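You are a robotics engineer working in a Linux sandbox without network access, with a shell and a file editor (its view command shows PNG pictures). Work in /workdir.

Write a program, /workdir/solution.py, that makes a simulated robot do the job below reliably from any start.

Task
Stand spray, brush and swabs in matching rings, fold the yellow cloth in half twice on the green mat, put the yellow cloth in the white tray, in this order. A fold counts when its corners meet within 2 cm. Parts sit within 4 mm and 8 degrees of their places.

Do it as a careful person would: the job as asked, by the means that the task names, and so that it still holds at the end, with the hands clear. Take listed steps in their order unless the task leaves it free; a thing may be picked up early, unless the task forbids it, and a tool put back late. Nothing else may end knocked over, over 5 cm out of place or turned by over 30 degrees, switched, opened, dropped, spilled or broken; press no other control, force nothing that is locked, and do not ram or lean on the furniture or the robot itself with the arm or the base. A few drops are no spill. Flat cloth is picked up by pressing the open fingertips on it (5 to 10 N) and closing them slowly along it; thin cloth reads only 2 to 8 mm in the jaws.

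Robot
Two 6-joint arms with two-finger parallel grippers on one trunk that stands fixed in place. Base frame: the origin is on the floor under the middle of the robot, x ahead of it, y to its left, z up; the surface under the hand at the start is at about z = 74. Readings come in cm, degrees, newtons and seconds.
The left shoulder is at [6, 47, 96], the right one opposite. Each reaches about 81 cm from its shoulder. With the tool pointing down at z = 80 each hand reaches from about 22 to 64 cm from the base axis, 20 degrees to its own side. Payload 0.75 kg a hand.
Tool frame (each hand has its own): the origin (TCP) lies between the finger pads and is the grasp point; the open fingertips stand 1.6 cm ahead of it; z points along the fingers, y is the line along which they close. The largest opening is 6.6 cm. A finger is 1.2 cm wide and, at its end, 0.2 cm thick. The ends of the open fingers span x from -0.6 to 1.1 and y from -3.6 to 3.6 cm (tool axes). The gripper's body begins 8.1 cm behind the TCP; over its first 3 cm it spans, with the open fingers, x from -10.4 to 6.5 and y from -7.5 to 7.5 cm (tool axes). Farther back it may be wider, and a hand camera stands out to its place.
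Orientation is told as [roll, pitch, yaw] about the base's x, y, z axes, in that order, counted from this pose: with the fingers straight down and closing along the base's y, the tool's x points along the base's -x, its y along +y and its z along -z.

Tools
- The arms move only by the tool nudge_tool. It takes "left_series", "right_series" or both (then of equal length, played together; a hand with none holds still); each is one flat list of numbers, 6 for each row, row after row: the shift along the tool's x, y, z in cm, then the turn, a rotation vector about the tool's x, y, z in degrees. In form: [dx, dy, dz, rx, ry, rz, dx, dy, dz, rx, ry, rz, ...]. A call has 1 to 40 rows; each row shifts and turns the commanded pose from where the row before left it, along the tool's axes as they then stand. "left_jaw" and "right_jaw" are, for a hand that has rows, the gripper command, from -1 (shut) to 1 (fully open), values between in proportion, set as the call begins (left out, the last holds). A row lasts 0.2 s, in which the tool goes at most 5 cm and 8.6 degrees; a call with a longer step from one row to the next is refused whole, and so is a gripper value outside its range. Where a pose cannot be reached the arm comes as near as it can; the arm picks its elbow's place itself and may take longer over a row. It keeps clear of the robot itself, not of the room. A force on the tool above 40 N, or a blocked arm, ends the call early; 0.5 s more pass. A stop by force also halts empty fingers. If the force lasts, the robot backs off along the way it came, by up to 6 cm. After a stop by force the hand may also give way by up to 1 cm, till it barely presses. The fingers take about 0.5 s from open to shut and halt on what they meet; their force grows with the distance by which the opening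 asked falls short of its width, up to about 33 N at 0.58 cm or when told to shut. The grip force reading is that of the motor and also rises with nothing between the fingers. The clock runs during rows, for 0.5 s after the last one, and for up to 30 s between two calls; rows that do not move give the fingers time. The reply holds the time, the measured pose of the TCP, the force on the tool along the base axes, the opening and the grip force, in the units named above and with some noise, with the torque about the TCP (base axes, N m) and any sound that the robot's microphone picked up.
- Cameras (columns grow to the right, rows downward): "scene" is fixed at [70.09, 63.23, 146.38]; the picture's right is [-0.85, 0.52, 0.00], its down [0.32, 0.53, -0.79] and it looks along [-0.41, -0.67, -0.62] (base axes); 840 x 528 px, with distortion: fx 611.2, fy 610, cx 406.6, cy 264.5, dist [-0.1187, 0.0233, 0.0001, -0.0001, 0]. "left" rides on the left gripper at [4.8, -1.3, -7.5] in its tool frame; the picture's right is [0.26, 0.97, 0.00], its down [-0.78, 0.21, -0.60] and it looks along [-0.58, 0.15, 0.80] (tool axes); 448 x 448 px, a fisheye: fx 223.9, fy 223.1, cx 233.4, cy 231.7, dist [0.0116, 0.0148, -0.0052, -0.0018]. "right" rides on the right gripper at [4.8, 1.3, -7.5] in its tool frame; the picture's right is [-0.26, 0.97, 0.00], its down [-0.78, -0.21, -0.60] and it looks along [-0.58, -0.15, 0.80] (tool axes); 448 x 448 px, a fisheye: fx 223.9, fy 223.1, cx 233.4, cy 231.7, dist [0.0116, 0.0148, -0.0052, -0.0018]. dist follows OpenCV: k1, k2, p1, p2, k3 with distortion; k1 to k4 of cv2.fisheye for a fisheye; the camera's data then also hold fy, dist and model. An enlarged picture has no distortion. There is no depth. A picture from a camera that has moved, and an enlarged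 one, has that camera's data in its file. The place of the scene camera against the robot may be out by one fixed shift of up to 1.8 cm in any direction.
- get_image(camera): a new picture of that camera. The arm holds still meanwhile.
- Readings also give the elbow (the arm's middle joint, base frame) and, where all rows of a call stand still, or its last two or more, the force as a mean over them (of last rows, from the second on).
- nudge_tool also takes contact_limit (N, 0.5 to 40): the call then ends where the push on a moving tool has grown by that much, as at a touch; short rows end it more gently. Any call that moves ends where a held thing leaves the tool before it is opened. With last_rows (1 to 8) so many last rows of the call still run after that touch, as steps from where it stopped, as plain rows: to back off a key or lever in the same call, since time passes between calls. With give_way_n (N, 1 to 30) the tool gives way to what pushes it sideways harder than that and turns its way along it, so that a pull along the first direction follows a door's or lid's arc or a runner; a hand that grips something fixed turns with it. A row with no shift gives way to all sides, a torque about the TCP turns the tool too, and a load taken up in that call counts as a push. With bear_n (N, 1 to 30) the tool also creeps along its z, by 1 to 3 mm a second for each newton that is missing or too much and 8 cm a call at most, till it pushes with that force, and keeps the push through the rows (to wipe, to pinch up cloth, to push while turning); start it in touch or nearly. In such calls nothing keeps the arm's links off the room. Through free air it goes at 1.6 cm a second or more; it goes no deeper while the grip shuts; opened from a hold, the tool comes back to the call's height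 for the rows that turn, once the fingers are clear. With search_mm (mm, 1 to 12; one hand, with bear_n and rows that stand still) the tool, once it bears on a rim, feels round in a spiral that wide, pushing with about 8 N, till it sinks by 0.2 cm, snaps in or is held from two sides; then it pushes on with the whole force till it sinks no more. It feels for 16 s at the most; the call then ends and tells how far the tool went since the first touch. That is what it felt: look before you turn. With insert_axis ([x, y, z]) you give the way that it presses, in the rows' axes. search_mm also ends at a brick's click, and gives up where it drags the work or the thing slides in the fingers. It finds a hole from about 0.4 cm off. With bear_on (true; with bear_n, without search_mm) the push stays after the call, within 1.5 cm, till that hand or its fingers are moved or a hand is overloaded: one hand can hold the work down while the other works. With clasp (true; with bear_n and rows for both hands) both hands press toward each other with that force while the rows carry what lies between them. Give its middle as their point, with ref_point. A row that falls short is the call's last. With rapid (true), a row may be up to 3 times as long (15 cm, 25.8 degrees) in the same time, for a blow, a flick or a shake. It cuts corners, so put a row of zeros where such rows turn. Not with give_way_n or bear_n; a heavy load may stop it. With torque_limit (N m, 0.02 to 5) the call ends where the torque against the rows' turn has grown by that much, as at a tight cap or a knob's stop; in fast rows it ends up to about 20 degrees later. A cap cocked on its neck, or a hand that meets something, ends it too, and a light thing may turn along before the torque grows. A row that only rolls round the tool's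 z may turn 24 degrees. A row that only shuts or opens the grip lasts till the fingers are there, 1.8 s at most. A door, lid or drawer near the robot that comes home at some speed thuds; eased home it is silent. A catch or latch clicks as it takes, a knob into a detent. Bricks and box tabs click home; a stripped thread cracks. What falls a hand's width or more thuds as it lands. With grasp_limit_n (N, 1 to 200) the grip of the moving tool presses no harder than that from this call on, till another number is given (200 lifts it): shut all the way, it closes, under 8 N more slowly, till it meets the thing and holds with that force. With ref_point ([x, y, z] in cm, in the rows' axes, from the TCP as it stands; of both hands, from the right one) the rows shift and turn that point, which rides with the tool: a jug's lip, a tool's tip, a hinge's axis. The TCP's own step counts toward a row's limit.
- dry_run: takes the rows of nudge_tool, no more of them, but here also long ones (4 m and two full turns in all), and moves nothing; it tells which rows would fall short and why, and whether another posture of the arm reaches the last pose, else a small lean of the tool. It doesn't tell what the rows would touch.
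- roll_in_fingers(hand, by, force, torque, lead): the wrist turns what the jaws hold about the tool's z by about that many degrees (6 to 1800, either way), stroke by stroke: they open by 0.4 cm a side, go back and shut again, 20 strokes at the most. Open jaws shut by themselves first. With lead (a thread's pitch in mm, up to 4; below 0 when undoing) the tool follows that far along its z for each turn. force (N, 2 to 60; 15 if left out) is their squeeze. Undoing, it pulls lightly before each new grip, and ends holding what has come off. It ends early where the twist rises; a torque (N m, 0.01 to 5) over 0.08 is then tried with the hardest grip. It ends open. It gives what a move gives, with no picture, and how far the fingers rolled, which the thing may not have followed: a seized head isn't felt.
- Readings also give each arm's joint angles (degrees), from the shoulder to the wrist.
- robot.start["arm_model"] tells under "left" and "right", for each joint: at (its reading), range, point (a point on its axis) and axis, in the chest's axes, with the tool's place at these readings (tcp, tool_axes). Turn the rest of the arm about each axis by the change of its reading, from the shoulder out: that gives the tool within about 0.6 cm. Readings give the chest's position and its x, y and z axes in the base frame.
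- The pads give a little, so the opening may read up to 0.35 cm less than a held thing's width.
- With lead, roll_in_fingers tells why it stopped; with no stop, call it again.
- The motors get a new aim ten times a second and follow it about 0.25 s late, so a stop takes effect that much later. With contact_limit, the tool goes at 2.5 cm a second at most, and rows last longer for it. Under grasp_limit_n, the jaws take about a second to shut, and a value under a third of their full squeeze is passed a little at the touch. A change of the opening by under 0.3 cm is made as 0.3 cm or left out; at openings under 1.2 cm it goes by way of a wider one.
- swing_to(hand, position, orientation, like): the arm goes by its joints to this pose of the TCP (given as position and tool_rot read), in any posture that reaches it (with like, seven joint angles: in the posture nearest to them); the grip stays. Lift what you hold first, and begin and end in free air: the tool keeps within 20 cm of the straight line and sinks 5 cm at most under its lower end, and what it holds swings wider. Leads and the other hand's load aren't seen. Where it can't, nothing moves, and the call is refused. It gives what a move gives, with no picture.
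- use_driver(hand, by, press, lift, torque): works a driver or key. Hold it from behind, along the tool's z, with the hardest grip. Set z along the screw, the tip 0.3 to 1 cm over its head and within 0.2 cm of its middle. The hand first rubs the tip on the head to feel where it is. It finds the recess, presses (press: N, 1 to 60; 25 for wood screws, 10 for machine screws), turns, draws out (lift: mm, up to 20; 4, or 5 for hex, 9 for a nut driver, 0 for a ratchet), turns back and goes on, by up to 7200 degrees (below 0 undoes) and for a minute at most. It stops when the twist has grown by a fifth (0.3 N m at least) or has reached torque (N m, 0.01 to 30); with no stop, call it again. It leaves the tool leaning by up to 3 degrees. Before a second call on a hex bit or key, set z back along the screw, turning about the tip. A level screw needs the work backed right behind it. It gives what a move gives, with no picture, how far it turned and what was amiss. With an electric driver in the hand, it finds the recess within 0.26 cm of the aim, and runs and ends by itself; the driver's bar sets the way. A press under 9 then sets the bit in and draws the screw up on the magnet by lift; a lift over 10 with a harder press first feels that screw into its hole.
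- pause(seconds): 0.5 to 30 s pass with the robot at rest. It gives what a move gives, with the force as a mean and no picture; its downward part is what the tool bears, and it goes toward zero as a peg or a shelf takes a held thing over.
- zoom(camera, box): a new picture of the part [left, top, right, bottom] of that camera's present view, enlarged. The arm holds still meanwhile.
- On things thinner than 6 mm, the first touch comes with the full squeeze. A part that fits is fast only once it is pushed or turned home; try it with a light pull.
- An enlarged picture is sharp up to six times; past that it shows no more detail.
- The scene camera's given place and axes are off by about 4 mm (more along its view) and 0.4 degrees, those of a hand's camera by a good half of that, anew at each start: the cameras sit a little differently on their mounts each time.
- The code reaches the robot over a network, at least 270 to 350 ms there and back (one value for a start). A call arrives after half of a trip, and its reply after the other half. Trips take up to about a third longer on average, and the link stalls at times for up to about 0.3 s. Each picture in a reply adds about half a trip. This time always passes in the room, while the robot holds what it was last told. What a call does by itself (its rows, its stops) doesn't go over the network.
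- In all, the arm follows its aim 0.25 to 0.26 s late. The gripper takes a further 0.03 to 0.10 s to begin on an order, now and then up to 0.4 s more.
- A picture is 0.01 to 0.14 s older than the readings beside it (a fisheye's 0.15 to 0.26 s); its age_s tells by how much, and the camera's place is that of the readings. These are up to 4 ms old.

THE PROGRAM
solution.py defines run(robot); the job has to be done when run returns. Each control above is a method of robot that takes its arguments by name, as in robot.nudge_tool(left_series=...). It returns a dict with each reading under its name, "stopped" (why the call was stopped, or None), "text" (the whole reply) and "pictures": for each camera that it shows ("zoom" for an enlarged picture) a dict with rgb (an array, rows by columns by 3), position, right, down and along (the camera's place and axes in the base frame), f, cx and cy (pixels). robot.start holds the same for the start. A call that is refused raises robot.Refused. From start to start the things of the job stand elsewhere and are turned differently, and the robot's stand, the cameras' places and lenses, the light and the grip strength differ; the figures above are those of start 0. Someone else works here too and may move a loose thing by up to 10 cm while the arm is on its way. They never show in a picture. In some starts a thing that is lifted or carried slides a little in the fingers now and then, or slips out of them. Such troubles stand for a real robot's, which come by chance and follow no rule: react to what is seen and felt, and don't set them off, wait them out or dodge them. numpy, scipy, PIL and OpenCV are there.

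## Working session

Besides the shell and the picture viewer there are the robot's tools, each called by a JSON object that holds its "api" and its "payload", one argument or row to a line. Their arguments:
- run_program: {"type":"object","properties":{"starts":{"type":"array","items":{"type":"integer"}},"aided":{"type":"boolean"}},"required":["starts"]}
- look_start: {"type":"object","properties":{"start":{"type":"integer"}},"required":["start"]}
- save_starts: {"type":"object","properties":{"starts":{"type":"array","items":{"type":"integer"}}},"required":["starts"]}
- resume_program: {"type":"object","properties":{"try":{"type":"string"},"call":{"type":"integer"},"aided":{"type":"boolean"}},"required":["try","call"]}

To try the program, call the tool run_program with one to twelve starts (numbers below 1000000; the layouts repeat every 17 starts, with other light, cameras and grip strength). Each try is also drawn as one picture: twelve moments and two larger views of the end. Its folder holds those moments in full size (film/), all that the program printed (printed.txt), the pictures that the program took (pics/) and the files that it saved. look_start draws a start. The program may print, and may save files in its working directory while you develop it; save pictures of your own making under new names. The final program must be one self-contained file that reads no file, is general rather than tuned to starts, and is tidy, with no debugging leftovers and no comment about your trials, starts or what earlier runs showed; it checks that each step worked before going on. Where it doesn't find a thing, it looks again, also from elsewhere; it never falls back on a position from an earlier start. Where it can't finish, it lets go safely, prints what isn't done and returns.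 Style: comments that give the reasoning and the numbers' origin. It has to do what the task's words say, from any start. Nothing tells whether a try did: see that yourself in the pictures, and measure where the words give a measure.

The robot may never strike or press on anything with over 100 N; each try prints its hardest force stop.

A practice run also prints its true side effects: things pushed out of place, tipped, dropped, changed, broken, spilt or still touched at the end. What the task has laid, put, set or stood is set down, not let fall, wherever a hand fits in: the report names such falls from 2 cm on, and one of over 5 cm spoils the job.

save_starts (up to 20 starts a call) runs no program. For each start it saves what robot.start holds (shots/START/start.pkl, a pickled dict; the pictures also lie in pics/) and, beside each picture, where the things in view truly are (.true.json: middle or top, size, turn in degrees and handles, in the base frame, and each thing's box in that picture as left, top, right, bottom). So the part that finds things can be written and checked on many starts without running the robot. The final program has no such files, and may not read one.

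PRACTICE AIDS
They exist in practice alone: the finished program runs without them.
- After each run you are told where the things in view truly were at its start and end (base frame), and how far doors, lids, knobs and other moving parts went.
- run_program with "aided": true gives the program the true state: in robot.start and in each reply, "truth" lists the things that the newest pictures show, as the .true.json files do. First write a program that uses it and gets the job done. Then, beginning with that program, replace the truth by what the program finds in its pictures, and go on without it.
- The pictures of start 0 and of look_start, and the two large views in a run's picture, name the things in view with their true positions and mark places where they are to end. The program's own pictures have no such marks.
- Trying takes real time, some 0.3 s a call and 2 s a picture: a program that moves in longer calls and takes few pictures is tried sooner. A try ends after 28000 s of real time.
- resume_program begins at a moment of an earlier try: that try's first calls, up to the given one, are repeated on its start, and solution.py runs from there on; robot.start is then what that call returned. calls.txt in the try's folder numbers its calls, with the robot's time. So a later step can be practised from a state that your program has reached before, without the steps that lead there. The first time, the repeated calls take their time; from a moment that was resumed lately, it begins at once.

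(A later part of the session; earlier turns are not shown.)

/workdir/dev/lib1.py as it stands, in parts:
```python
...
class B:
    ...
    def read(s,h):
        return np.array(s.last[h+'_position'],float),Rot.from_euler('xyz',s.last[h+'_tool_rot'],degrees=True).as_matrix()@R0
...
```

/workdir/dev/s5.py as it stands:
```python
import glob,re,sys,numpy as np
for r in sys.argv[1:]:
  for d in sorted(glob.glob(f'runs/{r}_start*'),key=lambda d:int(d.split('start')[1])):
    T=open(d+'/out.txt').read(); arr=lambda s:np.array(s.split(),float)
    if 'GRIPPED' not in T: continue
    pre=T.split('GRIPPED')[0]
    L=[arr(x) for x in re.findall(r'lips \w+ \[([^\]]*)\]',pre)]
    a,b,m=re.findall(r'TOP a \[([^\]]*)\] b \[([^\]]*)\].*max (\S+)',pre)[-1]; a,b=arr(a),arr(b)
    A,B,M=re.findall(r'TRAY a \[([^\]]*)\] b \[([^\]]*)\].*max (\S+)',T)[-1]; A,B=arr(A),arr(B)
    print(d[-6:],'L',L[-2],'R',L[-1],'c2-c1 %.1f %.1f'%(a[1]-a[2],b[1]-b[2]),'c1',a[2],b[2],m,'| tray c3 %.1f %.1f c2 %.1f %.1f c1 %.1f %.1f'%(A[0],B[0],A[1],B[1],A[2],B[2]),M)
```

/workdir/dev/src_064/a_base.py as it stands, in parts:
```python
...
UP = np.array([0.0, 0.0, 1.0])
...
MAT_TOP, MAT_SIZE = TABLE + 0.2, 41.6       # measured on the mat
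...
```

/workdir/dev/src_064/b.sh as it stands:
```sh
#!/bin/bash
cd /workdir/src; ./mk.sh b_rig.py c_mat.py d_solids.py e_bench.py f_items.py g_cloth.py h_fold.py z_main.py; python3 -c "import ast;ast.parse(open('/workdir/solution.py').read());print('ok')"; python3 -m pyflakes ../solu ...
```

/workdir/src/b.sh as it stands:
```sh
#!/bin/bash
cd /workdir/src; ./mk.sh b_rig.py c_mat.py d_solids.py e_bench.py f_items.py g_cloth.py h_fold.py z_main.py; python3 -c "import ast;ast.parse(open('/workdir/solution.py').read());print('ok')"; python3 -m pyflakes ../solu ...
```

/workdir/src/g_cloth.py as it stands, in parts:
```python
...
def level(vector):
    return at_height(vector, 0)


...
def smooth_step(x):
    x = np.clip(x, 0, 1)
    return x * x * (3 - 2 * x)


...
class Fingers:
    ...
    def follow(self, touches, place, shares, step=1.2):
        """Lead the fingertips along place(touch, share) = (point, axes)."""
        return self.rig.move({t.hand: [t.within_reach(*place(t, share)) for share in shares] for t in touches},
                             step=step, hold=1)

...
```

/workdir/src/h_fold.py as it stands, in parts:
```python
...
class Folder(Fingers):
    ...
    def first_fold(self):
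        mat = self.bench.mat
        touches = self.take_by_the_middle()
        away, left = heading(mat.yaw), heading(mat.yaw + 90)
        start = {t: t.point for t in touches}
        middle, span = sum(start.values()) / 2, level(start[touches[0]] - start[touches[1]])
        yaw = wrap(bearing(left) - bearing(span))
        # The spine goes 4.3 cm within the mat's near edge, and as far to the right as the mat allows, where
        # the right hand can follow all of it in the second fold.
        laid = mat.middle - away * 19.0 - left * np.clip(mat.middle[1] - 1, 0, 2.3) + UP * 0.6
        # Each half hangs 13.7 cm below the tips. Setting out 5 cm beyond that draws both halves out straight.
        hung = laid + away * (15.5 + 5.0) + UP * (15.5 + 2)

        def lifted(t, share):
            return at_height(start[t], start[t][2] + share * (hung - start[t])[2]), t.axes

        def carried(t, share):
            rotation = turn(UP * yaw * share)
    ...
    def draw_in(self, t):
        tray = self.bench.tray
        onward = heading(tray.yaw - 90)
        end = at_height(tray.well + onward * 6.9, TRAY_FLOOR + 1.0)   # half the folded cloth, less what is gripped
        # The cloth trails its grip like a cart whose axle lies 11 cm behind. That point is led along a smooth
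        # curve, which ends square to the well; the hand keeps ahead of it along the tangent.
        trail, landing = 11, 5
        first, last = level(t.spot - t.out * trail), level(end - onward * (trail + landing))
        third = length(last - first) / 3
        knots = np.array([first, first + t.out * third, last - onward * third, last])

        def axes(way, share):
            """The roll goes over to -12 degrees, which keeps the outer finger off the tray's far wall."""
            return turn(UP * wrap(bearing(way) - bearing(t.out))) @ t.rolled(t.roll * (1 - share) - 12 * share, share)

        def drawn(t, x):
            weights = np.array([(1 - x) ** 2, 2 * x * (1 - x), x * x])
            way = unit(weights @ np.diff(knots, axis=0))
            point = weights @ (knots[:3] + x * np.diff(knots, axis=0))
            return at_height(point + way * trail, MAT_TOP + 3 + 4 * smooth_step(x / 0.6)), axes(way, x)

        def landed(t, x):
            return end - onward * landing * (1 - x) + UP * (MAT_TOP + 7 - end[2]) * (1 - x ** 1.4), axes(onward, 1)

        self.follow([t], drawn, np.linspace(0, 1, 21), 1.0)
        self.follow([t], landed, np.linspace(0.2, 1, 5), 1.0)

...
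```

{"api": "run_program", "payload": {
  "starts": [100022,100024],
  "aided": true
}}

```text
start 100022: the program ran to its end; ended at 353 s after 209 calls; force stops 0; side effects: none; picture: runs/069_start100022/film.png
truly, at the start (base frame, cm): screen spray middle [59.4, -21.9, 79.6], turned -11.0 degrees; dust brush middle [61.1, -36.8, 78.2], turned 155.0 degrees; swab tube middle [58.9, -27.8, 78.0], turned -26.0 degrees; yellow cloth middle [45.3, 7.2, 74.3], its own corners [[26.5, 21.6, 74.3], [31.0, -10.4, 74.3], [63.0, -6.6, 74.3], [58.5, 25.4, 74.3]], 100% lying open; green mat top [47.3, 8.0, 74.2], turned 90.0 degrees; white tray top [39.1, -25.0, 74.4], turned 90.0 degrees; battery cell middle [34.8, -43.0, 75.5], turned -90.0 degrees; battery cell middle [38.8, -43.0, 75.5], turned 90.0 degrees; white tray middle [41.8, -25.0, 75.7], turned -90.0 degrees; battery cell middle [42.8, -43.0, 75.5], turned 90.0 degrees; battery cell middle [46.8, -43.0, 75.5], turned -90.0 degrees; cell rest middle [44.8, -43.0, 74.5], turned -90.0 degrees; battery cell middle [50.8, -43.0, 75.5], turned -90.0 degrees; battery cell middle [54.8, -43.0, 75.5], turned 90.0 degrees; lower battery shell middle [44.8, -64.0, 74.6], turned -90.0 degrees
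truly, at the end (base frame, cm): screen spray middle [51.8, -18.5, 80.0], turned 52.0 degrees; dust brush middle [51.8, -25.1, 78.6], turned -168.0 degrees; swab tube middle [51.9, -31.4, 78.4], turned -49.0 degrees; yellow cloth middle [37.5, -25.3, 74.9], its own corners [[44.9, -16.7, 74.5], [45.3, -18.1, 75.0], [44.6, -16.8, 74.9], [44.1, -16.8, 74.7]], 26% lying open; green mat top [47.3, 8.0, 74.2], turned 90.0 degrees; white tray top [39.0, -25.0, 74.4], turned 90.0 degrees; white tray middle [41.7, -25.0, 75.7], turned -90.0 degrees; battery cell middle [34.8, -43.0, 75.5], turned -90.0 degrees; battery cell middle [38.8, -43.0, 75.5], turned 90.0 degrees; battery cell middle [42.8, -43.0, 75.5], turned 90.0 degrees; cell rest middle [44.8, -43.0, 74.5], turned -90.0 degrees; battery cell middle [46.8, -43.0, 75.5], turned -90.0 degrees; port board middle [48.8, 58.8, 75.6], turned -90.0 degrees; battery cell middle [50.8, -43.0, 75.5], turned -90.0 degrees; loudspeaker middle [54.7, 58.8, 75.7], turned -90.0 degrees; battery cell middle [54.8, -43.0, 75.5], turned 90.0 degrees
The job is done.

start 100024: the program ran to its end; ended at 351 s after 205 calls; force stops 0; side effects: none; picture: runs/069_start100024/film.png
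truly, at the start (base frame, cm): screen spray middle [66.5, -18.6, 79.6], turned 165.0 degrees; dust brush middle [65.7, -30.4, 78.2], turned -76.0 degrees; swab tube middle [60.9, -41.2, 78.0], turned 7.0 degrees; yellow cloth middle [45.7, 5.7, 74.3], its own corners [[27.6, 21.0, 74.3], [30.5, -11.2, 74.3], [62.7, -9.0, 74.3], [59.8, 23.2, 74.3]], 100% lying open; green mat top [47.3, 8.0, 74.2], turned 90.0 degrees; white tray top [39.1, -25.0, 74.4], turned 90.0 degrees; battery cell middle [42.8, -43.0, 75.5], turned 90.0 degrees; battery cell middle [38.8, -43.0, 75.5], turned 90.0 degrees; battery cell middle [46.8, -43.0, 75.5], turned -90.0 degrees; battery cell middle [34.8, -43.0, 75.5], turned -90.0 degrees; cell rest middle [44.8, -43.0, 74.5], turned -90.0 degrees; battery cell middle [50.8, -43.0, 75.5], turned -90.0 degrees; white tray middle [41.8, -25.0, 75.7], turned -90.0 degrees; battery cell middle [54.8, -43.0, 75.5], turned 90.0 degrees; lower battery shell middle [44.8, -64.0, 74.6], turned -90.0 degrees; upper battery shell middle [56.3, -64.0, 74.7], turned -90.0 degrees
truly, at the end (base frame, cm): screen spray middle [52.0, -18.6, 80.0], turned 171.0 degrees; dust brush middle [51.9, -25.2, 78.6], turned -41.0 degrees; swab tube middle [51.9, -31.3, 78.4], turned 41.0 degrees; yellow cloth middle [39.5, -26.2, 74.9], its own corners [[47.0, -18.4, 74.5], [47.4, -18.6, 75.2], [47.4, -18.1, 74.8], [46.2, -18.2, 74.7]], 26% lying open; green mat top [47.3, 8.0, 74.2], turned 90.0 degrees; white tray top [39.1, -25.0, 74.4], turned 90.0 degrees; white tray middle [41.8, -25.0, 75.7], turned -90.0 degrees; battery cell middle [34.8, -43.0, 75.5], turned -90.0 degrees; battery cell middle [38.8, -43.0, 75.5], turned 90.0 degrees; battery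 cell middle [42.8, -43.0, 75.5], turned 90.0 degrees; cell rest middle [44.8, -43.0, 74.5], turned -90.0 degrees; battery cell middle [46.8, -43.0, 75.5], turned -90.0 degrees; port board middle [48.8, 58.8, 75.6], turned -90.0 degrees; battery cell middle [50.8, -43.0, 75.5], turned -90.0 degrees; loudspeaker middle [54.7, 58.8, 75.7], turned -90.0 degrees; battery cell middle [54.8, -43.0, 75.5], turned 90.0 degrees
The job is done.
```

```bash
cd /workdir; for s in 100022 100024; do grep -E "touch|NIP|lips|DRAG1|rim|PINCHED|SHEAR|EVEN|GRIPPED|TRAY|well|SEE|Trouble|Error|text|UNSEEN" runs/069_start$s/out.txt | cut -c1-130; echo; done; python3 dev/s5.py 069
```

```text
#88 t=139 SEE 1 [33.28 33.  ] [44.75  7.71] 7.1
#93 t=153   touch left 0 [-0.13 -0.07 -0.15] [-4.4, 2.5, 11.5]
#93 t=153   touch right 0 [-0.23 -0.11 -0.15] [-8.1, -6.0, 11.2]
#96 t=163 NIP left 4.4 -0.13 0.23
#96 t=163 NIP right 4.4 -0.24 0.23
#105 t=184 SEE 2 [17.4 33. ] [36.    6.41] 0.0
#109 t=188   lips left [-0.8 -2.9] [ 0.4  2.7  1.9 -2.8]
#113 t=192   lips right [-0.8 -2.7] [ 0.1  2.7  2.5 -2.6]
#113 t=192 DRAG1 l[0.7 2.9] r[0.7 2.7]
#118 t=204   touch left 0 [-0.16 -0.04 -0.32] [-0.5, 1.2, 10.6]
#118 t=204   touch right 0 [ 0.14 -0.1  -0.19] [-3.2, -3.3, 9.3]
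#125 t=212 SEE 2 [16.6  32.86] [36.85  6.56] 0.6
#129 t=216   lips left [-0.2 -0.3] [-0.   0.1 -0.5 -0.5]
#133 t=221   lips right [0. 0.] [ 0.1  0.2 -0.5 -0.7]
#139 t=230   rim [0.45 0.01]
#141 t=235   touch right -26 [0.37 0.44 0.69] [-0.3, 0.1, 9.2]
#147 t=243 PINCHED -26 0.23 d 2.4
#148 t=243 SHEAR (1.8, 2, 32, 4) [0. 0.] [0. 0.] [0. 0.]
#169 t=275 EVEN [ 1.3 -0.4  1.2]
#173 t=279 SEE 4 [16.6 16.4] [37.05 15.31] 0.0
#179 t=293   rim [0.  0.5]
#181 t=298   touch right 0 [0.22 0.34 0.23] [-4.6, -6.2, 6.1]
#188 t=307 PINCHED 0 0.87 d 1.6
#189 t=307 GRIPPED a [-0.   0.2 -1. ] b [-0.8 -0.4  0. ] z [0.4 0.5] max 1.3 c0 [44.6 23.  74.3]
#195 t=325 TRAY a [-0.1 -0.1 -1.4] b [-0.8 -0.3  0.4] z [0.4 0.5] max 1.8 c0 [ 44.9 -16.7  74.5]
#195 t=325 well [-0.97 -0.46] top 76.9 tray moved [ 0.53 -0.17]
#202 t=332 EVEN [ 1.7 -0.3  1.5]

#88 t=138 SEE 1 [33.34 32.96] [45.34  5.94] 4.5
#93 t=152   touch left 0 [ 0.02  0.04 -0.05] [-2.7, 3.5, 13.3]
#93 t=152   touch right 0 [0.09 0.04 0.22] [-7.0, -4.4, 11.4]
#96 t=162 NIP left 4.4 0.02 0.24
#96 t=162 NIP right 4.4 0.09 0.78
#105 t=184 SEE 2 [17.43 33.58] [36.14  6.09] 0.4
#109 t=188   lips left [-1.4 -2.6] [ 0.9  2.5  2.1 -2.3]
#113 t=192   lips right [-1.3 -3.9] [-0.   3.9  2.4 -4.7]
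#113 t=192 DRAG1 l[1.5 2.7] r[1.5 3.9]
#118 t=203   touch left 0 [ 0.   -0.06 -0.19] [-0.3, 1.0, 9.7]
#118 t=203   touch right 0 [ 0.04 -0.12  0.12] [-3.0, -2.7, 6.7]
#125 t=212 SEE 2 [16.39 33.12] [37.14  6.19] 2.3
#129 t=216   lips left [ 0.1 -0.6] [-0.1  0.5 -0.6 -0.9]
#133 t=220   lips right [0.3 0.2] [ 0.2  0.2 -1.  -1.4]
#139 t=229   rim [ 0.5  -0.03]
#141 t=234   touch right -20 [0.25 0.42 0.39] [-2.4, -1.7, 7.6]
#147 t=243 PINCHED -20 0.27 d 2.3
#148 t=243 SHEAR (1.8, 2, 32, 4) [ 0.  -0.2] [-0.1 -0.1] [0.3 0.2]
#166 t=274 EVEN [ 1.  -0.1  0.8]
#170 t=278 SEE 4 [16.6 17. ] [37.24 15.09] 0.0
#176 t=295   rim [0.   0.57]
#178 t=300   touch right 0 [-0.08 -0.09  0.55] [-0.7, -0.7, 6.0]
#184 t=308 PINCHED 0 0.31 d 1.2
#185 t=308 GRIPPED a [ 0.1  0.  -0.7] b [-0.8  0.3  0.2] z [0.3 0.6] max 1.3 c0 [44.6 22.8 74.3]
#191 t=325 TRAY a [ 0.2  0.3 -0.2] b [-0.8  0.4  0.4] z [0.3 0.7] max 1.4 c0 [ 47.  -18.4  74.5]
#191 t=325 well [ 0.05 -0.56] top 77.5 tray moved [-0.35  0.58]
#198 t=332 EVEN [ 0.7 -0.1  0.5]

100022 L [-0.2 -0.3] R [0. 0.] c2-c1 1.1 -0.4 c1 -0.8 -0.0 1.2 | tray c3 -0.1 -0.8 c2 -0.1 -0.3 c1 -1.4 0.4 1.8
100024 L [ 0.1 -0.6] R [0.3 0.2] c2-c1 0.8 0.1 c1 -0.7 0.2 1.4 | tray c3 0.2 -0.8 c2 0.3 0.4 c1 -0.2 0.4 1.4
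```

View /workdir/runs/069_start100022/film.png

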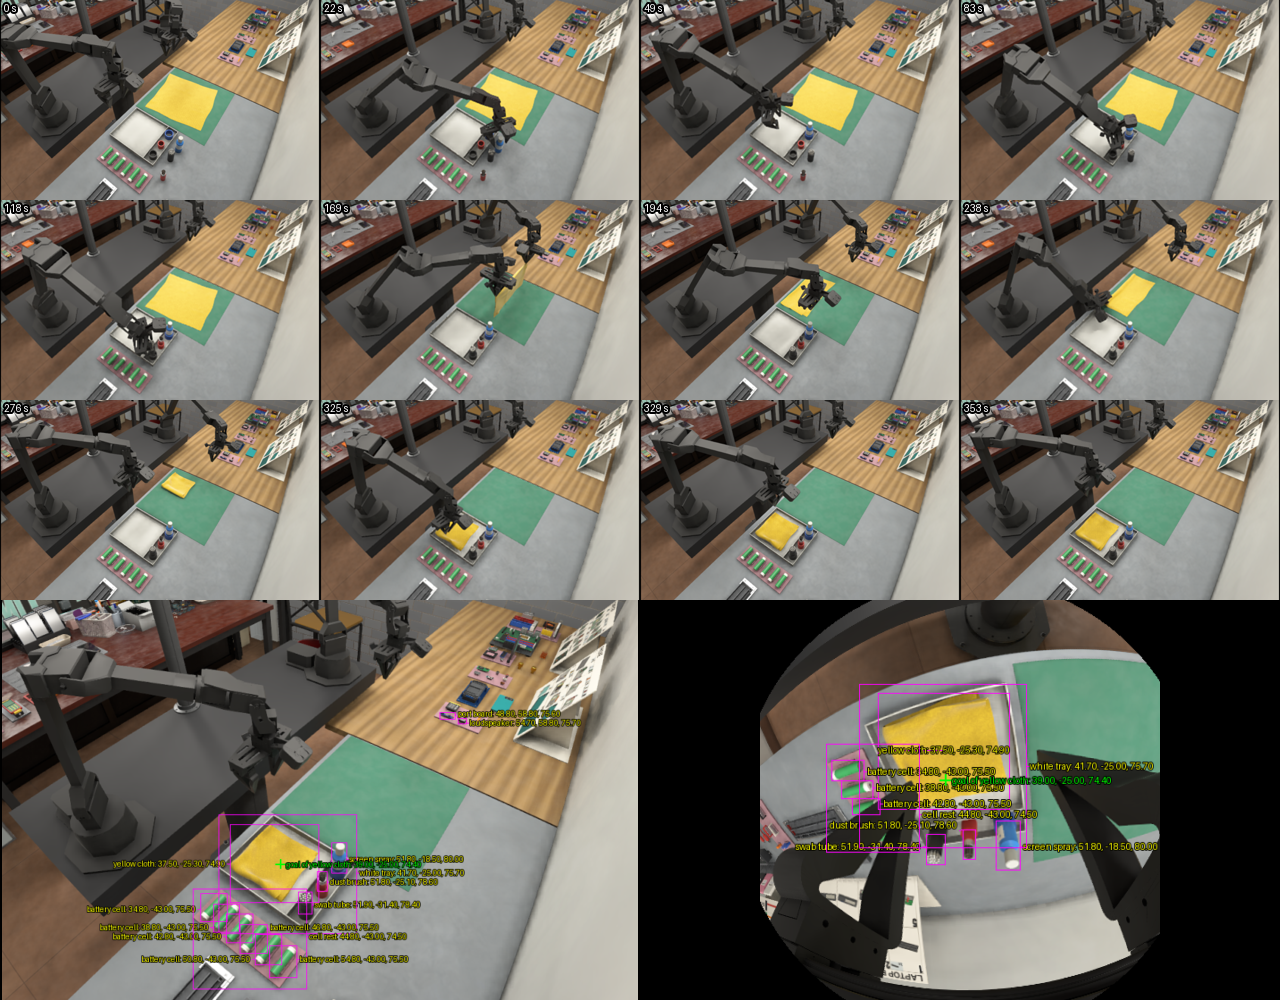

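```bash
cd /workdir/src; python3 - <<'E'
s=open('h_fold.py').read()
s=s.replace('''        # curve, which ends square to the well; the hand keeps ahead of it along the tangent.
        trail, landing = 11, 5
        first, last = level(t.spot - t.out * trail), level(end - onward * (trail + landing))''','''        # curve; the hand keeps ahead of it along the tangent. The last 16 cm, over the well, are straight.
        trail, straight, landing = 11, 16, 5
        first, last = level(t.spot - t.out * trail), level(end - onward * (trail + straight))''')
s=s.replace("MAT_TOP + 3 + 4 * smooth_step(x / 0.6))","MAT_TOP + 3 + 4 * smooth_step(x / 0.9))")
s=s.replace('''        def landed(t, x):
            return end - onward * landing * (1 - x) + UP * (MAT_TOP + 7 - end[2]) * (1 - x ** 1.4), axes(onward, 1)

        self.follow([t], drawn, np.linspace(0, 1, 21), 1.0)
        self.follow([t], landed, np.linspace(0.2, 1, 5), 1.0)''','''        def landed(t, rest):
            share = max(1 - rest / landing, 0)
            return end - onward * rest + UP * (MAT_TOP + 7 - end[2]) * (1 - share ** 1.4), axes(onward, 1)

        self.follow([t], drawn, np.linspace(0, 1, 17), 1.0)
        self.follow([t], landed, np.arange(straight)[::-1], 1.2)''')
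s=s.replace("away * 19.0","away * 19.3")
open('h_fold.py','w').write(s)
E
./b.sh 2>&1 | head -2
```

```text
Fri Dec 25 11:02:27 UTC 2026
ok
```

{"api": "run_program", "payload": {
  "starts": [100027,100028,100029,100030,100031,100032,100033,100034,100035,100036,100037,100038],
  "aided": true
}}

```text
start 100027: the program ran to its end; ended at 378 s after 212 calls; force stops 0; side effects: none; picture: runs/070_start100027/film.png
truly, at the start (base frame, cm): screen spray middle [60.3, -24.6, 79.6], turned 162.0 degrees; dust brush middle [66.1, -20.1, 78.2], turned 82.0 degrees; swab tube middle [71.7, -24.4, 78.0], turned -24.0 degrees; yellow cloth middle [45.5, 6.0, 74.3], its own corners [[27.3, 21.2, 74.3], [30.4, -11.0, 74.3], [62.6, -8.5, 74.3], [59.5, 23.6, 74.3]], 100% lying open; green mat top [47.3, 8.0, 74.2], turned 90.0 degrees; white tray top [39.1, -25.0, 74.4], turned 90.0 degrees; minus contact middle [35.6, -83.1, 75.5], turned -90.0 degrees; bridge contact middle [42.2, -83.1, 75.5], turned -90.0 degrees; contact rest middle [44.8, -85.5, 74.5], turned -90.0 degrees; lower battery shell middle [44.8, -64.0, 74.6], turned -90.0 degrees; upper battery shell middle [56.3, -64.0, 74.7], turned -90.0 degrees; white tray middle [41.8, -25.0, 75.7], turned -90.0 degrees; battery cell middle [34.8, -43.0, 75.5], turned -90.0 degrees; battery cell middle [38.8, -43.0, 75.5], turned 90.0 degrees
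truly, at the end (base frame, cm): screen spray middle [52.0, -18.6, 80.0], turned 171.0 degrees; dust brush middle [51.8, -25.3, 78.6], turned 104.0 degrees; swab tube middle [51.8, -31.5, 78.4], turned 1.0 degrees; yellow cloth middle [49.9, -7.2, 76.3], its own corners [[55.8, -8.9, 74.3], [55.9, -3.4, 75.6], [55.7, -4.4, 75.7], [55.1, -6.4, 74.3]], 13% lying open; green mat top [47.3, 8.0, 74.2], turned 90.0 degrees; white tray top [39.1, -25.0, 74.4], turned 90.0 degrees; white tray middle [41.8, -25.0, 75.7], turned -90.0 degrees; battery cell middle [34.8, -43.0, 75.5], turned -90.0 degrees; battery cell middle [38.8, -43.0, 75.5], turned 90.0 degrees; battery cell middle [42.8, -43.0, 75.5], turned 90.0 degrees; cell rest middle [44.8, -43.0, 74.5], turned -90.0 degrees; battery cell middle [46.8, -43.0, 75.5], turned -90.0 degrees; port board middle [48.8, 58.8, 75.6], turned -90.0 degrees; battery cell middle [50.8, -43.0, 75.5], turned -90.0 degrees; loudspeaker middle [54.7, 58.8, 75.7], turned -90.0 degrees; battery cell middle [54.8, -43.0, 75.5], turned 90.0 degrees
Stopped: the yellow cloth was not found. Not done: put it in the tray.

start 100028: the program ran to its end; ended at 349 s after 204 calls; force stops 0; side effects: none; picture: runs/070_start100028/film.png
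truly, at the start (base frame, cm): screen spray middle [61.4, -45.0, 79.6], turned 40.0 degrees; dust brush middle [69.0, -16.5, 78.2], turned 88.0 degrees; swab tube middle [67.9, -31.0, 78.0], turned -88.0 degrees; yellow cloth middle [46.0, 7.0, 74.3], its own corners [[27.6, 22.0, 74.3], [31.1, -10.2, 74.3], [63.3, -7.4, 74.3], [59.8, 24.8, 74.3]], 100% lying open; green mat top [47.3, 8.0, 74.2], turned 90.0 degrees; white tray top [39.1, -25.0, 74.4], turned 90.0 degrees; minus contact middle [35.6, -83.1, 75.5], turned -90.0 degrees; bridge contact middle [42.2, -83.1, 75.5], turned -90.0 degrees; contact rest middle [44.8, -85.5, 74.5], turned -90.0 degrees; lower battery shell middle [44.8, -64.0, 74.6], turned -90.0 degrees; upper battery shell middle [56.3, -64.0, 74.7], turned -90.0 degrees; battery cell middle [34.8, -43.0, 75.5], turned -90.0 degrees; battery cell middle [38.8, -43.0, 75.5], turned 90.0 degrees; white tray middle [41.8, -25.0, 75.7], turned -90.0 degrees; battery cell middle [42.8, -43.0, 75.5], turned 90.0 degrees
truly, at the end (base frame, cm): screen spray middle [52.0, -18.7, 80.0], turned 70.0 degrees; dust brush middle [52.0, -25.1, 78.6], turned 117.0 degrees; swab tube middle [52.1, -31.4, 78.4], turned -59.0 degrees; yellow cloth middle [39.0, -26.4, 74.9], its own corners [[46.5, -18.2, 74.5], [46.7, -18.8, 75.0], [46.7, -18.1, 74.8], [45.6, -18.4, 74.7]], 27% lying open; green mat top [47.3, 8.0, 74.2], turned 90.0 degrees; white tray top [39.2, -25.0, 74.4], turned 90.0 degrees; white tray middle [41.9, -25.0, 75.7], turned -90.0 degrees; battery cell middle [34.8, -43.0, 75.5], turned -90.0 degrees; battery cell middle [38.8, -43.0, 75.5], turned 90.0 degrees; battery cell middle [42.8, -43.0, 75.5], turned 90.0 degrees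; cell rest middle [44.8, -43.0, 74.5], turned -90.0 degrees; battery cell middle [46.8, -43.0, 75.5], turned -90.0 degrees; port board middle [48.8, 58.8, 75.6], turned -90.0 degrees; battery cell middle [50.8, -43.0, 75.5], turned -90.0 degrees; loudspeaker middle [54.7, 58.8, 75.7], turned -90.0 degrees; battery cell middle [54.8, -43.0, 75.5], turned 90.0 degrees
The job is done.

start 100029: the program ran to its end; ended at 364 s after 207 calls; force stops 0; side effects: none; picture: runs/070_start100029/film.png
truly, at the start (base frame, cm): screen spray middle [67.2, -24.4, 79.6], turned -13.0 degrees; dust brush middle [61.3, -25.4, 78.2], turned -84.0 degrees; swab tube middle [62.6, -31.8, 78.0], turned 173.0 degrees; yellow cloth middle [46.0, 10.0, 74.3], its own corners [[29.6, 26.9, 74.3], [29.3, -5.4, 74.3], [61.6, -6.2, 74.3], [61.8, 26.1, 74.3]], 100% lying open; green mat top [47.3, 8.0, 74.2], turned 90.0 degrees; white tray top [39.1, -25.0, 74.4], turned 90.0 degrees; white tray middle [41.8, -25.0, 75.7], turned -90.0 degrees; battery cell middle [42.8, -43.0, 75.5], turned 90.0 degrees; battery cell middle [38.8, -43.0, 75.5], turned 90.0 degrees; battery cell middle [46.8, -43.0, 75.5], turned -90.0 degrees; battery cell middle [34.8, -43.0, 75.5], turned -90.0 degrees; cell rest middle [44.8, -43.0, 74.5], turned -90.0 degrees; battery cell middle [50.8, -43.0, 75.5], turned -90.0 degrees; battery cell middle [54.8, -43.0, 75.5], turned 90.0 degrees
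truly, at the end (base frame, cm): screen spray middle [52.0, -18.6, 80.0], turned 20.0 degrees; dust brush middle [51.9, -25.2, 78.6], turned -38.0 degrees; swab tube middle [52.0, -31.3, 78.4], turned -164.0 degrees; yellow cloth middle [39.1, -26.0, 74.9], its own corners [[46.5, -17.9, 74.5], [46.6, -18.3, 75.0], [46.6, -17.7, 74.8], [45.7, -17.9, 74.7]], 27% lying open; green mat top [47.3, 8.0, 74.2], turned 90.0 degrees; white tray top [39.1, -25.0, 74.4], turned 90.0 degrees; white tray middle [41.8, -25.0, 75.7], turned -90.0 degrees; battery cell middle [34.8, -43.0, 75.5], turned -90.0 degrees; battery cell middle [38.8, -43.0, 75.5], turned 90.0 degrees; battery cell middle [42.8, -43.0, 75.5], turned 90.0 degrees; cell rest middle [44.8, -43.0, 74.5], turned -90.0 degrees; battery cell middle [46.8, -43.0, 75.5], turned -90.0 degrees; port board middle [48.8, 58.8, 75.6], turned -90.0 degrees; battery cell middle [50.8, -43.0, 75.5], turned -90.0 degrees; loudspeaker middle [54.7, 58.8, 75.7], turned -90.0 degrees; battery cell middle [54.8, -43.0, 75.5], turned 90.0 degrees
The job is done.

start 100030: the program ran to its end; ended at 351 s after 204 calls; force stops 0; side effects: none; picture: runs/070_start100030/film.png
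truly, at the start (base frame, cm): screen spray middle [71.4, -23.9, 79.6], turned 0.0 degrees; dust brush middle [58.7, -35.9, 78.2], turned -178.0 degrees; swab tube middle [58.8, -26.3, 78.0], turned -145.0 degrees; yellow cloth middle [50.5, -1.5, 74.3], its own corners [[31.9, 13.1, 74.3], [35.9, -18.9, 74.3], [68.0, -15.5, 74.3], [64.0, 16.5, 74.3]], 100% lying open; green mat top [47.3, -2.0, 74.2], turned 90.0 degrees; white tray top [39.1, -35.0, 74.4], turned 90.0 degrees; white tray middle [41.8, -35.0, 75.7], turned -90.0 degrees; battery cell middle [34.8, -53.0, 75.5], turned -90.0 degrees; battery cell middle [38.8, -53.0, 75.5], turned 90.0 degrees; battery cell middle [42.8, -53.0, 75.5], turned 90.0 degrees; battery cell middle [46.8, -53.0, 75.5], turned -90.0 degrees; cell rest middle [44.8, -53.0, 74.5], turned -90.0 degrees; battery cell middle [50.8, -53.0, 75.5], turned -90.0 degrees; battery cell middle [54.8, -53.0, 75.5], turned 90.0 degrees
truly, at the end (base frame, cm): screen spray middle [51.9, -28.8, 80.0], turned -22.0 degrees; dust brush middle [52.0, -35.4, 78.6], turned -161.0 degrees; swab tube middle [51.9, -41.6, 78.4], turned 165.0 degrees; yellow cloth middle [38.6, -35.5, 74.9], its own corners [[46.3, -27.4, 74.5], [46.7, -28.5, 74.9], [46.5, -27.6, 74.8], [45.7, -27.6, 74.7]], 26% lying open; green mat top [47.3, -2.0, 74.2], turned 90.0 degrees; white tray top [39.1, -35.0, 74.4], turned 90.0 degrees; white tray middle [41.8, -35.1, 75.7], turned -90.0 degrees; battery cell middle [34.8, -53.0, 75.5], turned -90.0 degrees; battery cell middle [38.8, -53.0, 75.5], turned 90.0 degrees; battery cell middle [42.8, -53.0, 75.5], turned 90.0 degrees; cell rest middle [44.8, -53.0, 74.5], turned -90.0 degrees; battery cell middle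 [46.8, -53.0, 75.5], turned -90.0 degrees; port board middle [48.8, 48.8, 75.6], turned -90.0 degrees; battery cell middle [50.8, -53.0, 75.5], turned -90.0 degrees; battery cell middle [54.8, -53.0, 75.5], turned 90.0 degrees; loudspeaker middle [54.7, 48.8, 75.7], turned -90.0 degrees
The job is done.

start 100031: the program ran to its end; ended at 423 s after 243 calls; force stops 0; side effects: none; picture: runs/070_start100031/film.png
truly, at the start (base frame, cm): screen spray middle [63.0, -22.0, 79.6], turned 85.0 degrees; dust brush middle [58.3, -20.8, 78.2], turned 3.0 degrees; swab tube middle [67.3, -28.1, 78.0], turned 127.0 degrees; yellow cloth middle [45.0, 7.6, 74.3], its own corners [[26.8, 22.7, 74.3], [30.0, -9.4, 74.3], [62.2, -6.9, 74.3], [58.9, 25.3, 74.3]], 100% lying open; green mat top [47.3, 8.0, 74.2], turned 90.0 degrees; white tray top [39.1, -25.0, 74.4], turned 90.0 degrees; white tray middle [41.8, -25.0, 75.7], turned -90.0 degrees; battery cell middle [42.8, -43.0, 75.5], turned 90.0 degrees; battery cell middle [46.8, -43.0, 75.5], turned -90.0 degrees; battery cell middle [38.8, -43.0, 75.5], turned 90.0 degrees; battery cell middle [50.8, -43.0, 75.5], turned -90.0 degrees; cell rest middle [44.8, -43.0, 74.5], turned -90.0 degrees; battery cell middle [34.8, -43.0, 75.5], turned -90.0 degrees; battery cell middle [54.8, -43.0, 75.5], turned 90.0 degrees; lower battery shell middle [44.8, -64.0, 74.6], turned -90.0 degrees; upper battery shell middle [56.3, -64.0, 74.7], turned -90.0 degrees
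truly, at the end (base frame, cm): screen spray middle [52.1, -18.7, 80.0], turned 148.0 degrees; dust brush middle [52.1, -25.2, 78.6], turned -53.0 degrees; swab tube middle [52.0, -31.4, 78.4], turned 148.0 degrees; yellow cloth middle [38.6, -25.0, 74.9], its own corners [[46.2, -16.8, 74.5], [46.3, -17.9, 75.0], [46.0, -16.8, 74.9], [45.5, -16.9, 74.7]], 27% lying open; green mat top [47.3, 8.0, 74.2], turned 90.0 degrees; white tray top [39.2, -25.0, 74.4], turned 90.0 degrees; white tray middle [41.9, -25.0, 75.7], turned -90.0 degrees; battery cell middle [34.8, -43.0, 75.5], turned -90.0 degrees; battery cell middle [38.8, -43.0, 75.5], turned 90.0 degrees; battery cell middle [42.8, -43.0, 75.5], turned 90.0 degrees; cell rest middle [44.8, -43.0, 74.5], turned -90.0 degrees; battery cell middle [46.8, -43.0, 75.5], turned -90.0 degrees; port board middle [48.8, 58.8, 75.6], turned -90.0 degrees; battery cell middle [50.8, -43.0, 75.5], turned -90.0 degrees; battery cell middle [54.8, -43.0, 75.5], turned 90.0 degrees; loudspeaker middle [54.7, 58.8, 75.7], turned -90.0 degrees
The job is done.

start 100032: the program ran to its end; ended at 371 s after 214 calls; force stops 0; side effects: none; picture: runs/070_start100032/film.png
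truly, at the start (base frame, cm): screen spray middle [63.7, -40.5, 79.6], turned -136.0 degrees; dust brush middle [59.7, -25.6, 78.2], turned -145.0 degrees; swab tube middle [68.8, -22.5, 78.0], turned -136.0 degrees; yellow cloth middle [47.5, 6.2, 74.3], its own corners [[29.7, 21.9, 74.3], [32.0, -10.4, 74.3], [64.2, -8.8, 74.3], [62.0, 23.4, 74.3]], 100% lying open; green mat top [47.3, 3.0, 74.2], turned 90.0 degrees; white tray top [39.1, -30.0, 74.4], turned 90.0 degrees; white tray middle [41.8, -30.0, 75.7], turned -90.0 degrees; battery cell middle [34.8, -48.0, 75.5], turned -90.0 degrees; battery cell middle [38.8, -48.0, 75.5], turned 90.0 degrees; battery cell middle [42.8, -48.0, 75.5], turned 90.0 degrees; battery cell middle [46.8, -48.0, 75.5], turned -90.0 degrees; cell rest middle [44.8, -48.0, 74.5], turned -90.0 degrees; battery cell middle [50.8, -48.0, 75.5], turned -90.0 degrees; battery cell middle [54.8, -48.0, 75.5], turned 90.0 degrees
truly, at the end (base frame, cm): screen spray middle [52.1, -23.6, 80.0], turned -115.0 degrees; dust brush middle [51.9, -30.3, 78.6], turned 174.0 degrees; swab tube middle [52.0, -36.3, 78.4], turned -118.0 degrees; yellow cloth middle [38.5, -30.6, 74.9], its own corners [[46.0, -22.5, 74.5], [46.3, -23.2, 74.9], [46.1, -22.3, 74.8], [45.4, -22.6, 74.7]], 26% lying open; green mat top [47.3, 3.0, 74.2], turned 90.0 degrees; white tray top [39.1, -30.0, 74.4], turned 90.0 degrees; white tray middle [41.8, -30.0, 75.7], turned -90.0 degrees; battery cell middle [34.8, -48.0, 75.5], turned -90.0 degrees; battery cell middle [38.8, -48.0, 75.5], turned 90.0 degrees; battery cell middle [42.8, -48.0, 75.5], turned 90.0 degrees; cell rest middle [44.8, -48.0, 74.5], turned -90.0 degrees; battery cell middle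 [46.8, -48.0, 75.5], turned -90.0 degrees; port board middle [48.8, 53.8, 75.6], turned -90.0 degrees; battery cell middle [50.8, -48.0, 75.5], turned -90.0 degrees; loudspeaker middle [54.7, 53.8, 75.7], turned -90.0 degrees; battery cell middle [54.8, -48.0, 75.5], turned 90.0 degrees
The job is done.

start 100033: the program ran to its end; ended at 323 s after 190 calls; force stops 0; side effects: none; picture: runs/070_start100033/film.png
truly, at the start (base frame, cm): screen spray middle [72.9, -24.1, 79.6], turned 88.0 degrees; dust brush middle [60.4, -28.3, 78.2], turned -36.0 degrees; swab tube middle [61.7, -41.7, 78.0], turned 133.0 degrees; yellow cloth middle [48.7, -3.0, 74.3], its own corners [[29.2, 10.5, 74.3], [35.2, -21.3, 74.3], [67.0, -16.0, 74.3], [61.1, 15.8, 74.3]], 100% lying open; green mat top [47.3, -2.0, 74.2], turned 90.0 degrees; white tray top [39.1, -35.0, 74.4], turned 90.0 degrees; minus contact middle [35.6, -93.1, 75.5], turned -90.0 degrees; bridge contact middle [42.2, -93.1, 75.5], turned -90.0 degrees; lower battery shell middle [44.8, -74.0, 74.6], turned -90.0 degrees; contact rest middle [44.8, -95.5, 74.5], turned -90.0 degrees; battery cell middle [34.8, -53.0, 75.5], turned -90.0 degrees; battery cell middle [38.8, -53.0, 75.5], turned 90.0 degrees; battery cell middle [42.8, -53.0, 75.5], turned 90.0 degrees; upper battery shell middle [56.3, -74.0, 74.7], turned -90.0 degrees; cell rest middle [44.8, -53.0, 74.5], turned -90.0 degrees; battery cell middle [46.8, -53.0, 75.5], turned -90.0 degrees
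truly, at the end (base frame, cm): screen spray middle [52.0, -28.6, 80.0], turned 62.0 degrees; dust brush middle [65.9, -34.4, 75.1], turned -37.0 degrees; swab tube middle [51.9, -41.4, 78.4], turned 169.0 degrees; yellow cloth middle [38.6, -35.4, 74.9], its own corners [[46.0, -27.3, 74.5], [46.3, -27.8, 74.9], [46.4, -27.3, 74.8], [45.0, -27.0, 74.7]], 26% lying open; green mat top [47.3, -2.0, 74.2], turned 90.0 degrees; white tray top [39.1, -35.0, 74.4], turned 90.0 degrees; white tray middle [41.8, -35.0, 75.7], turned -90.0 degrees; battery cell middle [34.8, -53.0, 75.5], turned -90.0 degrees; battery cell middle [38.8, -53.0, 75.5], turned 90.0 degrees; battery cell middle [42.8, -53.0, 75.5], turned 90.0 degrees; cell rest middle [44.8, -53.0, 74.5], turned -90.0 degrees; battery cell middle [46.8, -53.0, 75.5], turned -90.0 degrees; port board middle [48.8, 48.8, 75.6], turned -90.0 degrees; battery cell middle [50.8, -53.0, 75.5], turned -90.0 degrees; loudspeaker middle [54.7, 48.8, 75.7], turned -90.0 degrees; battery cell middle [54.8, -53.0, 75.5], turned 90.0 degrees
The job is done.

start 100034: the program ran to its end; ended at 365 s after 209 calls; force stops 0; side effects: none; picture: runs/070_start100034/film.png
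truly, at the start (base frame, cm): screen spray middle [61.7, -24.2, 79.6], turned 8.0 degrees; dust brush middle [62.6, -29.8, 78.2], turned 40.0 degrees; swab tube middle [70.8, -25.1, 78.0], turned -26.0 degrees; yellow cloth middle [49.1, 4.6, 74.3], its own corners [[30.7, 19.5, 74.3], [34.2, -12.6, 74.3], [66.4, -9.7, 74.3], [62.9, 22.4, 74.3]], 100% lying open; green mat top [47.3, 8.0, 74.2], turned 90.0 degrees; white tray top [39.1, -25.0, 74.4], turned 90.0 degrees; battery cell middle [34.8, -43.0, 75.5], turned -90.0 degrees; battery cell middle [38.8, -43.0, 75.5], turned 90.0 degrees; white tray middle [41.8, -25.0, 75.7], turned -90.0 degrees; battery cell middle [42.8, -43.0, 75.5], turned 90.0 degrees; battery cell middle [46.8, -43.0, 75.5], turned -90.0 degrees; cell rest middle [44.8, -43.0, 74.5], turned -90.0 degrees; battery cell middle [50.8, -43.0, 75.5], turned -90.0 degrees; battery cell middle [54.8, -43.0, 75.5], turned 90.0 degrees
truly, at the end (base frame, cm): screen spray middle [52.0, -18.7, 80.0], turned 60.0 degrees; dust brush middle [51.9, -25.3, 78.6], turned 71.0 degrees; swab tube middle [52.0, -31.3, 78.4], turned -1.0 degrees; yellow cloth middle [39.3, -25.8, 74.9], its own corners [[47.7, -18.5, 74.5], [47.8, -19.2, 74.9], [47.6, -18.5, 74.8], [47.0, -18.5, 74.7]], 26% lying open; green mat top [47.3, 8.0, 74.2], turned 90.0 degrees; white tray top [39.1, -25.0, 74.4], turned 90.0 degrees; white tray middle [41.8, -25.0, 75.7], turned -90.0 degrees; battery cell middle [34.8, -43.0, 75.5], turned -90.0 degrees; battery cell middle [38.8, -43.0, 75.5], turned 90.0 degrees; battery cell middle [42.8, -43.0, 75.5], turned 90.0 degrees; cell rest middle [44.8, -43.0, 74.5], turned -90.0 degrees; battery cell middle [46.8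, -43.0, 75.5], turned -90.0 degrees; port board middle [48.8, 58.8, 75.6], turned -90.0 degrees; battery cell middle [50.8, -43.0, 75.5], turned -90.0 degrees; loudspeaker middle [54.7, 58.8, 75.7], turned -90.0 degrees; battery cell middle [54.8, -43.0, 75.5], turned 90.0 degrees
The job is done.

start 100035: the program ran to its end; ended at 378 s after 205 calls; force stops 0; side effects: none; picture: runs/070_start100035/film.png
truly, at the start (base frame, cm): screen spray middle [67.1, -28.9, 79.6], turned -89.0 degrees; dust brush middle [61.1, -39.8, 78.2], turned 88.0 degrees; swab tube middle [60.5, -25.8, 78.0], turned -92.0 degrees; yellow cloth middle [49.2, 7.8, 74.3], its own corners [[32.6, 24.6, 74.3], [32.7, -7.7, 74.3], [65.0, -8.3, 74.3], [64.9, 24.0, 74.3]], 100% lying open; green mat top [47.3, 8.0, 74.2], turned 90.0 degrees; white tray top [39.1, -25.0, 74.4], turned 90.0 degrees; minus contact middle [35.6, -83.1, 75.5], turned -90.0 degrees; bridge contact middle [42.2, -83.1, 75.5], turned -90.0 degrees; contact rest middle [44.8, -85.5, 74.5], turned -90.0 degrees; lower battery shell middle [44.8, -64.0, 74.6], turned -90.0 degrees; white tray middle [41.8, -25.0, 75.7], turned -90.0 degrees; upper battery shell middle [56.3, -64.0, 74.7], turned -90.0 degrees; battery cell middle [34.8, -43.0, 75.5], turned -90.0 degrees; battery cell middle [38.8, -43.0, 75.5], turned 90.0 degrees
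truly, at the end (base frame, cm): screen spray middle [52.0, -18.6, 80.0], turned -60.0 degrees; dust brush middle [52.0, -25.2, 78.6], turned 126.0 degrees; swab tube middle [51.9, -31.3, 78.4], turned -124.0 degrees; yellow cloth middle [39.2, -25.1, 74.9], its own corners [[46.9, -17.5, 74.5], [47.8, -18.6, 74.9], [47.6, -17.4, 74.7], [46.1, -17.5, 74.7]], 28% lying open; green mat top [47.3, 8.0, 74.2], turned 90.0 degrees; white tray top [39.1, -25.0, 74.4], turned 90.0 degrees; white tray middle [41.8, -25.0, 75.7], turned -90.0 degrees; battery cell middle [34.8, -43.0, 75.5], turned -90.0 degrees; battery cell middle [38.8, -43.0, 75.5], turned 90.0 degrees; battery cell middle [42.8, -43.0, 75.5], turned 90.0 degrees; cell rest middle [44.8, -43.0, 74.5], turned -90.0 degrees; battery cell middle [46.8, -43.0, 75.5], turned -90.0 degrees; port board middle [48.8, 58.8, 75.6], turned -90.0 degrees; battery cell middle [50.8, -43.0, 75.5], turned -90.0 degrees; loudspeaker middle [54.7, 58.8, 75.7], turned -90.0 degrees; battery cell middle [54.8, -43.0, 75.5], turned 90.0 degrees
The job is done.

start 100036: the program ran to its end; ended at 343 s after 204 calls; force stops 0; side effects: none; picture: runs/070_start100036/film.png
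truly, at the start (base frame, cm): screen spray middle [59.1, -27.2, 79.6], turned 175.0 degrees; dust brush middle [71.4, -20.6, 78.2], turned 16.0 degrees; swab tube middle [63.7, -17.4, 78.0], turned 33.0 degrees; yellow cloth middle [46.0, 5.9, 74.3], its own corners [[28.0, 21.3, 74.3], [30.7, -10.9, 74.3], [62.9, -8.9, 74.3], [60.3, 23.3, 74.3]], 100% lying open; green mat top [47.3, 8.0, 74.2], turned 90.0 degrees; white tray top [39.1, -25.0, 74.4], turned 90.0 degrees; white tray middle [41.8, -25.0, 75.7], turned -90.0 degrees; battery cell middle [38.8, -43.0, 75.5], turned 90.0 degrees; battery cell middle [42.8, -43.0, 75.5], turned 90.0 degrees; battery cell middle [34.8, -43.0, 75.5], turned -90.0 degrees; battery cell middle [46.8, -43.0, 75.5], turned -90.0 degrees; cell rest middle [44.8, -43.0, 74.5], turned -90.0 degrees; battery cell middle [50.8, -43.0, 75.5], turned -90.0 degrees; battery cell middle [54.8, -43.0, 75.5], turned 90.0 degrees; lower battery shell middle [44.8, -64.0, 74.6], turned -90.0 degrees
truly, at the end (base frame, cm): screen spray middle [52.1, -18.3, 80.0], turned -173.0 degrees; dust brush middle [52.2, -25.0, 78.6], turned 36.0 degrees; swab tube middle [52.1, -31.1, 78.4], turned 42.0 degrees; yellow cloth middle [38.2, -25.4, 74.8], its own corners [[45.2, -16.9, 74.5], [45.9, -17.9, 74.9], [45.3, -16.8, 74.9], [44.6, -16.9, 74.6]], 27% lying open; green mat top [47.3, 8.0, 74.2], turned 90.0 degrees; white tray top [39.2, -24.9, 74.4], turned 90.0 degrees; white tray middle [41.9, -24.9, 75.7], turned -90.0 degrees; battery cell middle [34.8, -43.0, 75.5], turned -90.0 degrees; battery cell middle [38.8, -43.0, 75.5], turned 90.0 degrees; battery cell middle [42.8, -43.0, 75.5], turned 90.0 degrees; cell rest middle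 [44.8, -43.0, 74.5], turned -90.0 degrees; battery cell middle [46.8, -43.0, 75.5], turned -90.0 degrees; port board middle [48.8, 58.8, 75.6], turned -90.0 degrees; battery cell middle [50.8, -43.0, 75.5], turned -90.0 degrees; loudspeaker middle [54.7, 58.8, 75.7], turned -90.0 degrees; battery cell middle [54.8, -43.0, 75.5], turned 90.0 degrees
The job is done.

start 100037: the program ran to its end; ended at 351 s after 204 calls; force stops 0; side effects: none; picture: runs/070_start100037/film.png
truly, at the start (base frame, cm): screen spray middle [60.0, -22.8, 79.6], turned 149.0 degrees; dust brush middle [60.8, -35.2, 78.2], turned -93.0 degrees; swab tube middle [68.4, -33.7, 78.0], turned -13.0 degrees; yellow cloth middle [45.0, 10.9, 74.3], its own corners [[26.7, 25.9, 74.3], [30.1, -6.2, 74.3], [62.2, -3.5, 74.3], [58.8, 28.6, 74.3]], 100% lying open; green mat top [47.3, 8.0, 74.2], turned 90.0 degrees; white tray top [39.1, -25.0, 74.4], turned 90.0 degrees; white tray middle [41.8, -25.0, 75.7], turned -90.0 degrees; battery cell middle [38.8, -43.0, 75.5], turned 90.0 degrees; battery cell middle [42.8, -43.0, 75.5], turned 90.0 degrees; battery cell middle [34.8, -43.0, 75.5], turned -90.0 degrees; battery cell middle [46.8, -43.0, 75.5], turned -90.0 degrees; cell rest middle [44.8, -43.0, 74.5], turned -90.0 degrees; battery cell middle [50.8, -43.0, 75.5], turned -90.0 degrees; battery cell middle [54.8, -43.0, 75.5], turned 90.0 degrees
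truly, at the end (base frame, cm): screen spray middle [52.0, -18.6, 80.0], turned 157.0 degrees; dust brush middle [51.9, -25.2, 78.6], turned -59.0 degrees; swab tube middle [51.9, -31.4, 78.4], turned 13.0 degrees; yellow cloth middle [38.9, -25.9, 74.9], its own corners [[46.3, -18.2, 74.5], [47.2, -18.7, 74.8], [47.2, -18.2, 74.6], [45.6, -18.2, 74.6]], 27% lying open; green mat top [47.3, 8.0, 74.2], turned 90.0 degrees; white tray top [39.1, -25.0, 74.4], turned 90.0 degrees; white tray middle [41.8, -25.0, 75.7], turned -90.0 degrees; battery cell middle [34.8, -43.0, 75.5], turned -90.0 degrees; battery cell middle [38.8, -43.0, 75.5], turned 90.0 degrees; battery cell middle [42.8, -43.0, 75.5], turned 90.0 degrees; cell rest middle [44.8, -43.0, 74.5], turned -90.0 degrees; battery cell middle [46.8, -43.0, 75.5], turned -90.0 degrees; port board middle [48.8, 58.8, 75.6], turned -90.0 degrees; battery cell middle [50.8, -43.0, 75.5], turned -90.0 degrees; battery cell middle [54.8, -43.0, 75.5], turned 90.0 degrees; loudspeaker middle [54.7, 58.8, 75.7], turned -90.0 degrees
The job is done.

start 100038: the program ran to its end; ended at 375 s after 215 calls; force stops 0; side effects: none; picture: runs/070_start100038/film.png
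truly, at the start (base frame, cm): screen spray middle [68.1, -14.7, 79.6], turned 152.0 degrees; dust brush middle [72.3, -28.3, 78.2], turned -13.0 degrees; swab tube middle [62.2, -30.9, 78.0], turned -96.0 degrees; yellow cloth middle [45.4, 7.4, 74.3], its own corners [[27.6, 23.0, 74.3], [29.9, -9.2, 74.3], [62.2, -7.6, 74.3], [59.8, 24.7, 74.3]], 100% lying open; green mat top [47.3, 8.0, 74.2], turned 90.0 degrees; white tray top [39.1, -25.0, 74.4], turned 90.0 degrees; battery cell middle [42.8, -43.0, 75.5], turned 90.0 degrees; white tray middle [41.8, -25.0, 75.7], turned -90.0 degrees; battery cell middle [38.8, -43.0, 75.5], turned 90.0 degrees; battery cell middle [46.8, -43.0, 75.5], turned -90.0 degrees; battery cell middle [34.8, -43.0, 75.5], turned -90.0 degrees; cell rest middle [44.8, -43.0, 74.5], turned -90.0 degrees; battery cell middle [50.8, -43.0, 75.5], turned -90.0 degrees; battery cell middle [54.8, -43.0, 75.5], turned 90.0 degrees; lower battery shell middle [44.8, -64.0, 74.6], turned -90.0 degrees; upper battery shell middle [56.3, -64.0, 74.7], turned -90.0 degrees
truly, at the end (base frame, cm): screen spray middle [51.8, -18.6, 80.0], turned 136.0 degrees; dust brush middle [52.0, -25.2, 78.6], turned -2.0 degrees; swab tube middle [52.0, -31.4, 78.4], turned -68.0 degrees; yellow cloth middle [38.7, -25.3, 74.9], its own corners [[46.8, -18.1, 74.5], [47.0, -18.2, 74.9], [46.8, -17.0, 74.8], [46.1, -18.4, 74.6]], 27% lying open; green mat top [47.3, 8.0, 74.2], turned 90.0 degrees; white tray top [39.1, -25.0, 74.4], turned 90.0 degrees; white tray middle [41.8, -25.0, 75.7], turned -90.0 degrees; battery cell middle [34.8, -43.0, 75.5], turned -90.0 degrees; battery cell middle [38.8, -43.0, 75.5], turned 90.0 degrees; battery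 cell middle [42.8, -43.0, 75.5], turned 90.0 degrees; cell rest middle [44.8, -43.0, 74.5], turned -90.0 degrees; battery cell middle [46.8, -43.0, 75.5], turned -90.0 degrees; port board middle [48.8, 58.8, 75.6], turned -90.0 degrees; battery cell middle [50.8, -43.0, 75.5], turned -90.0 degrees; loudspeaker middle [54.7, 58.8, 75.7], turned -90.0 degrees; battery cell middle [54.8, -43.0, 75.5], turned 90.0 degrees
The job is done.
```

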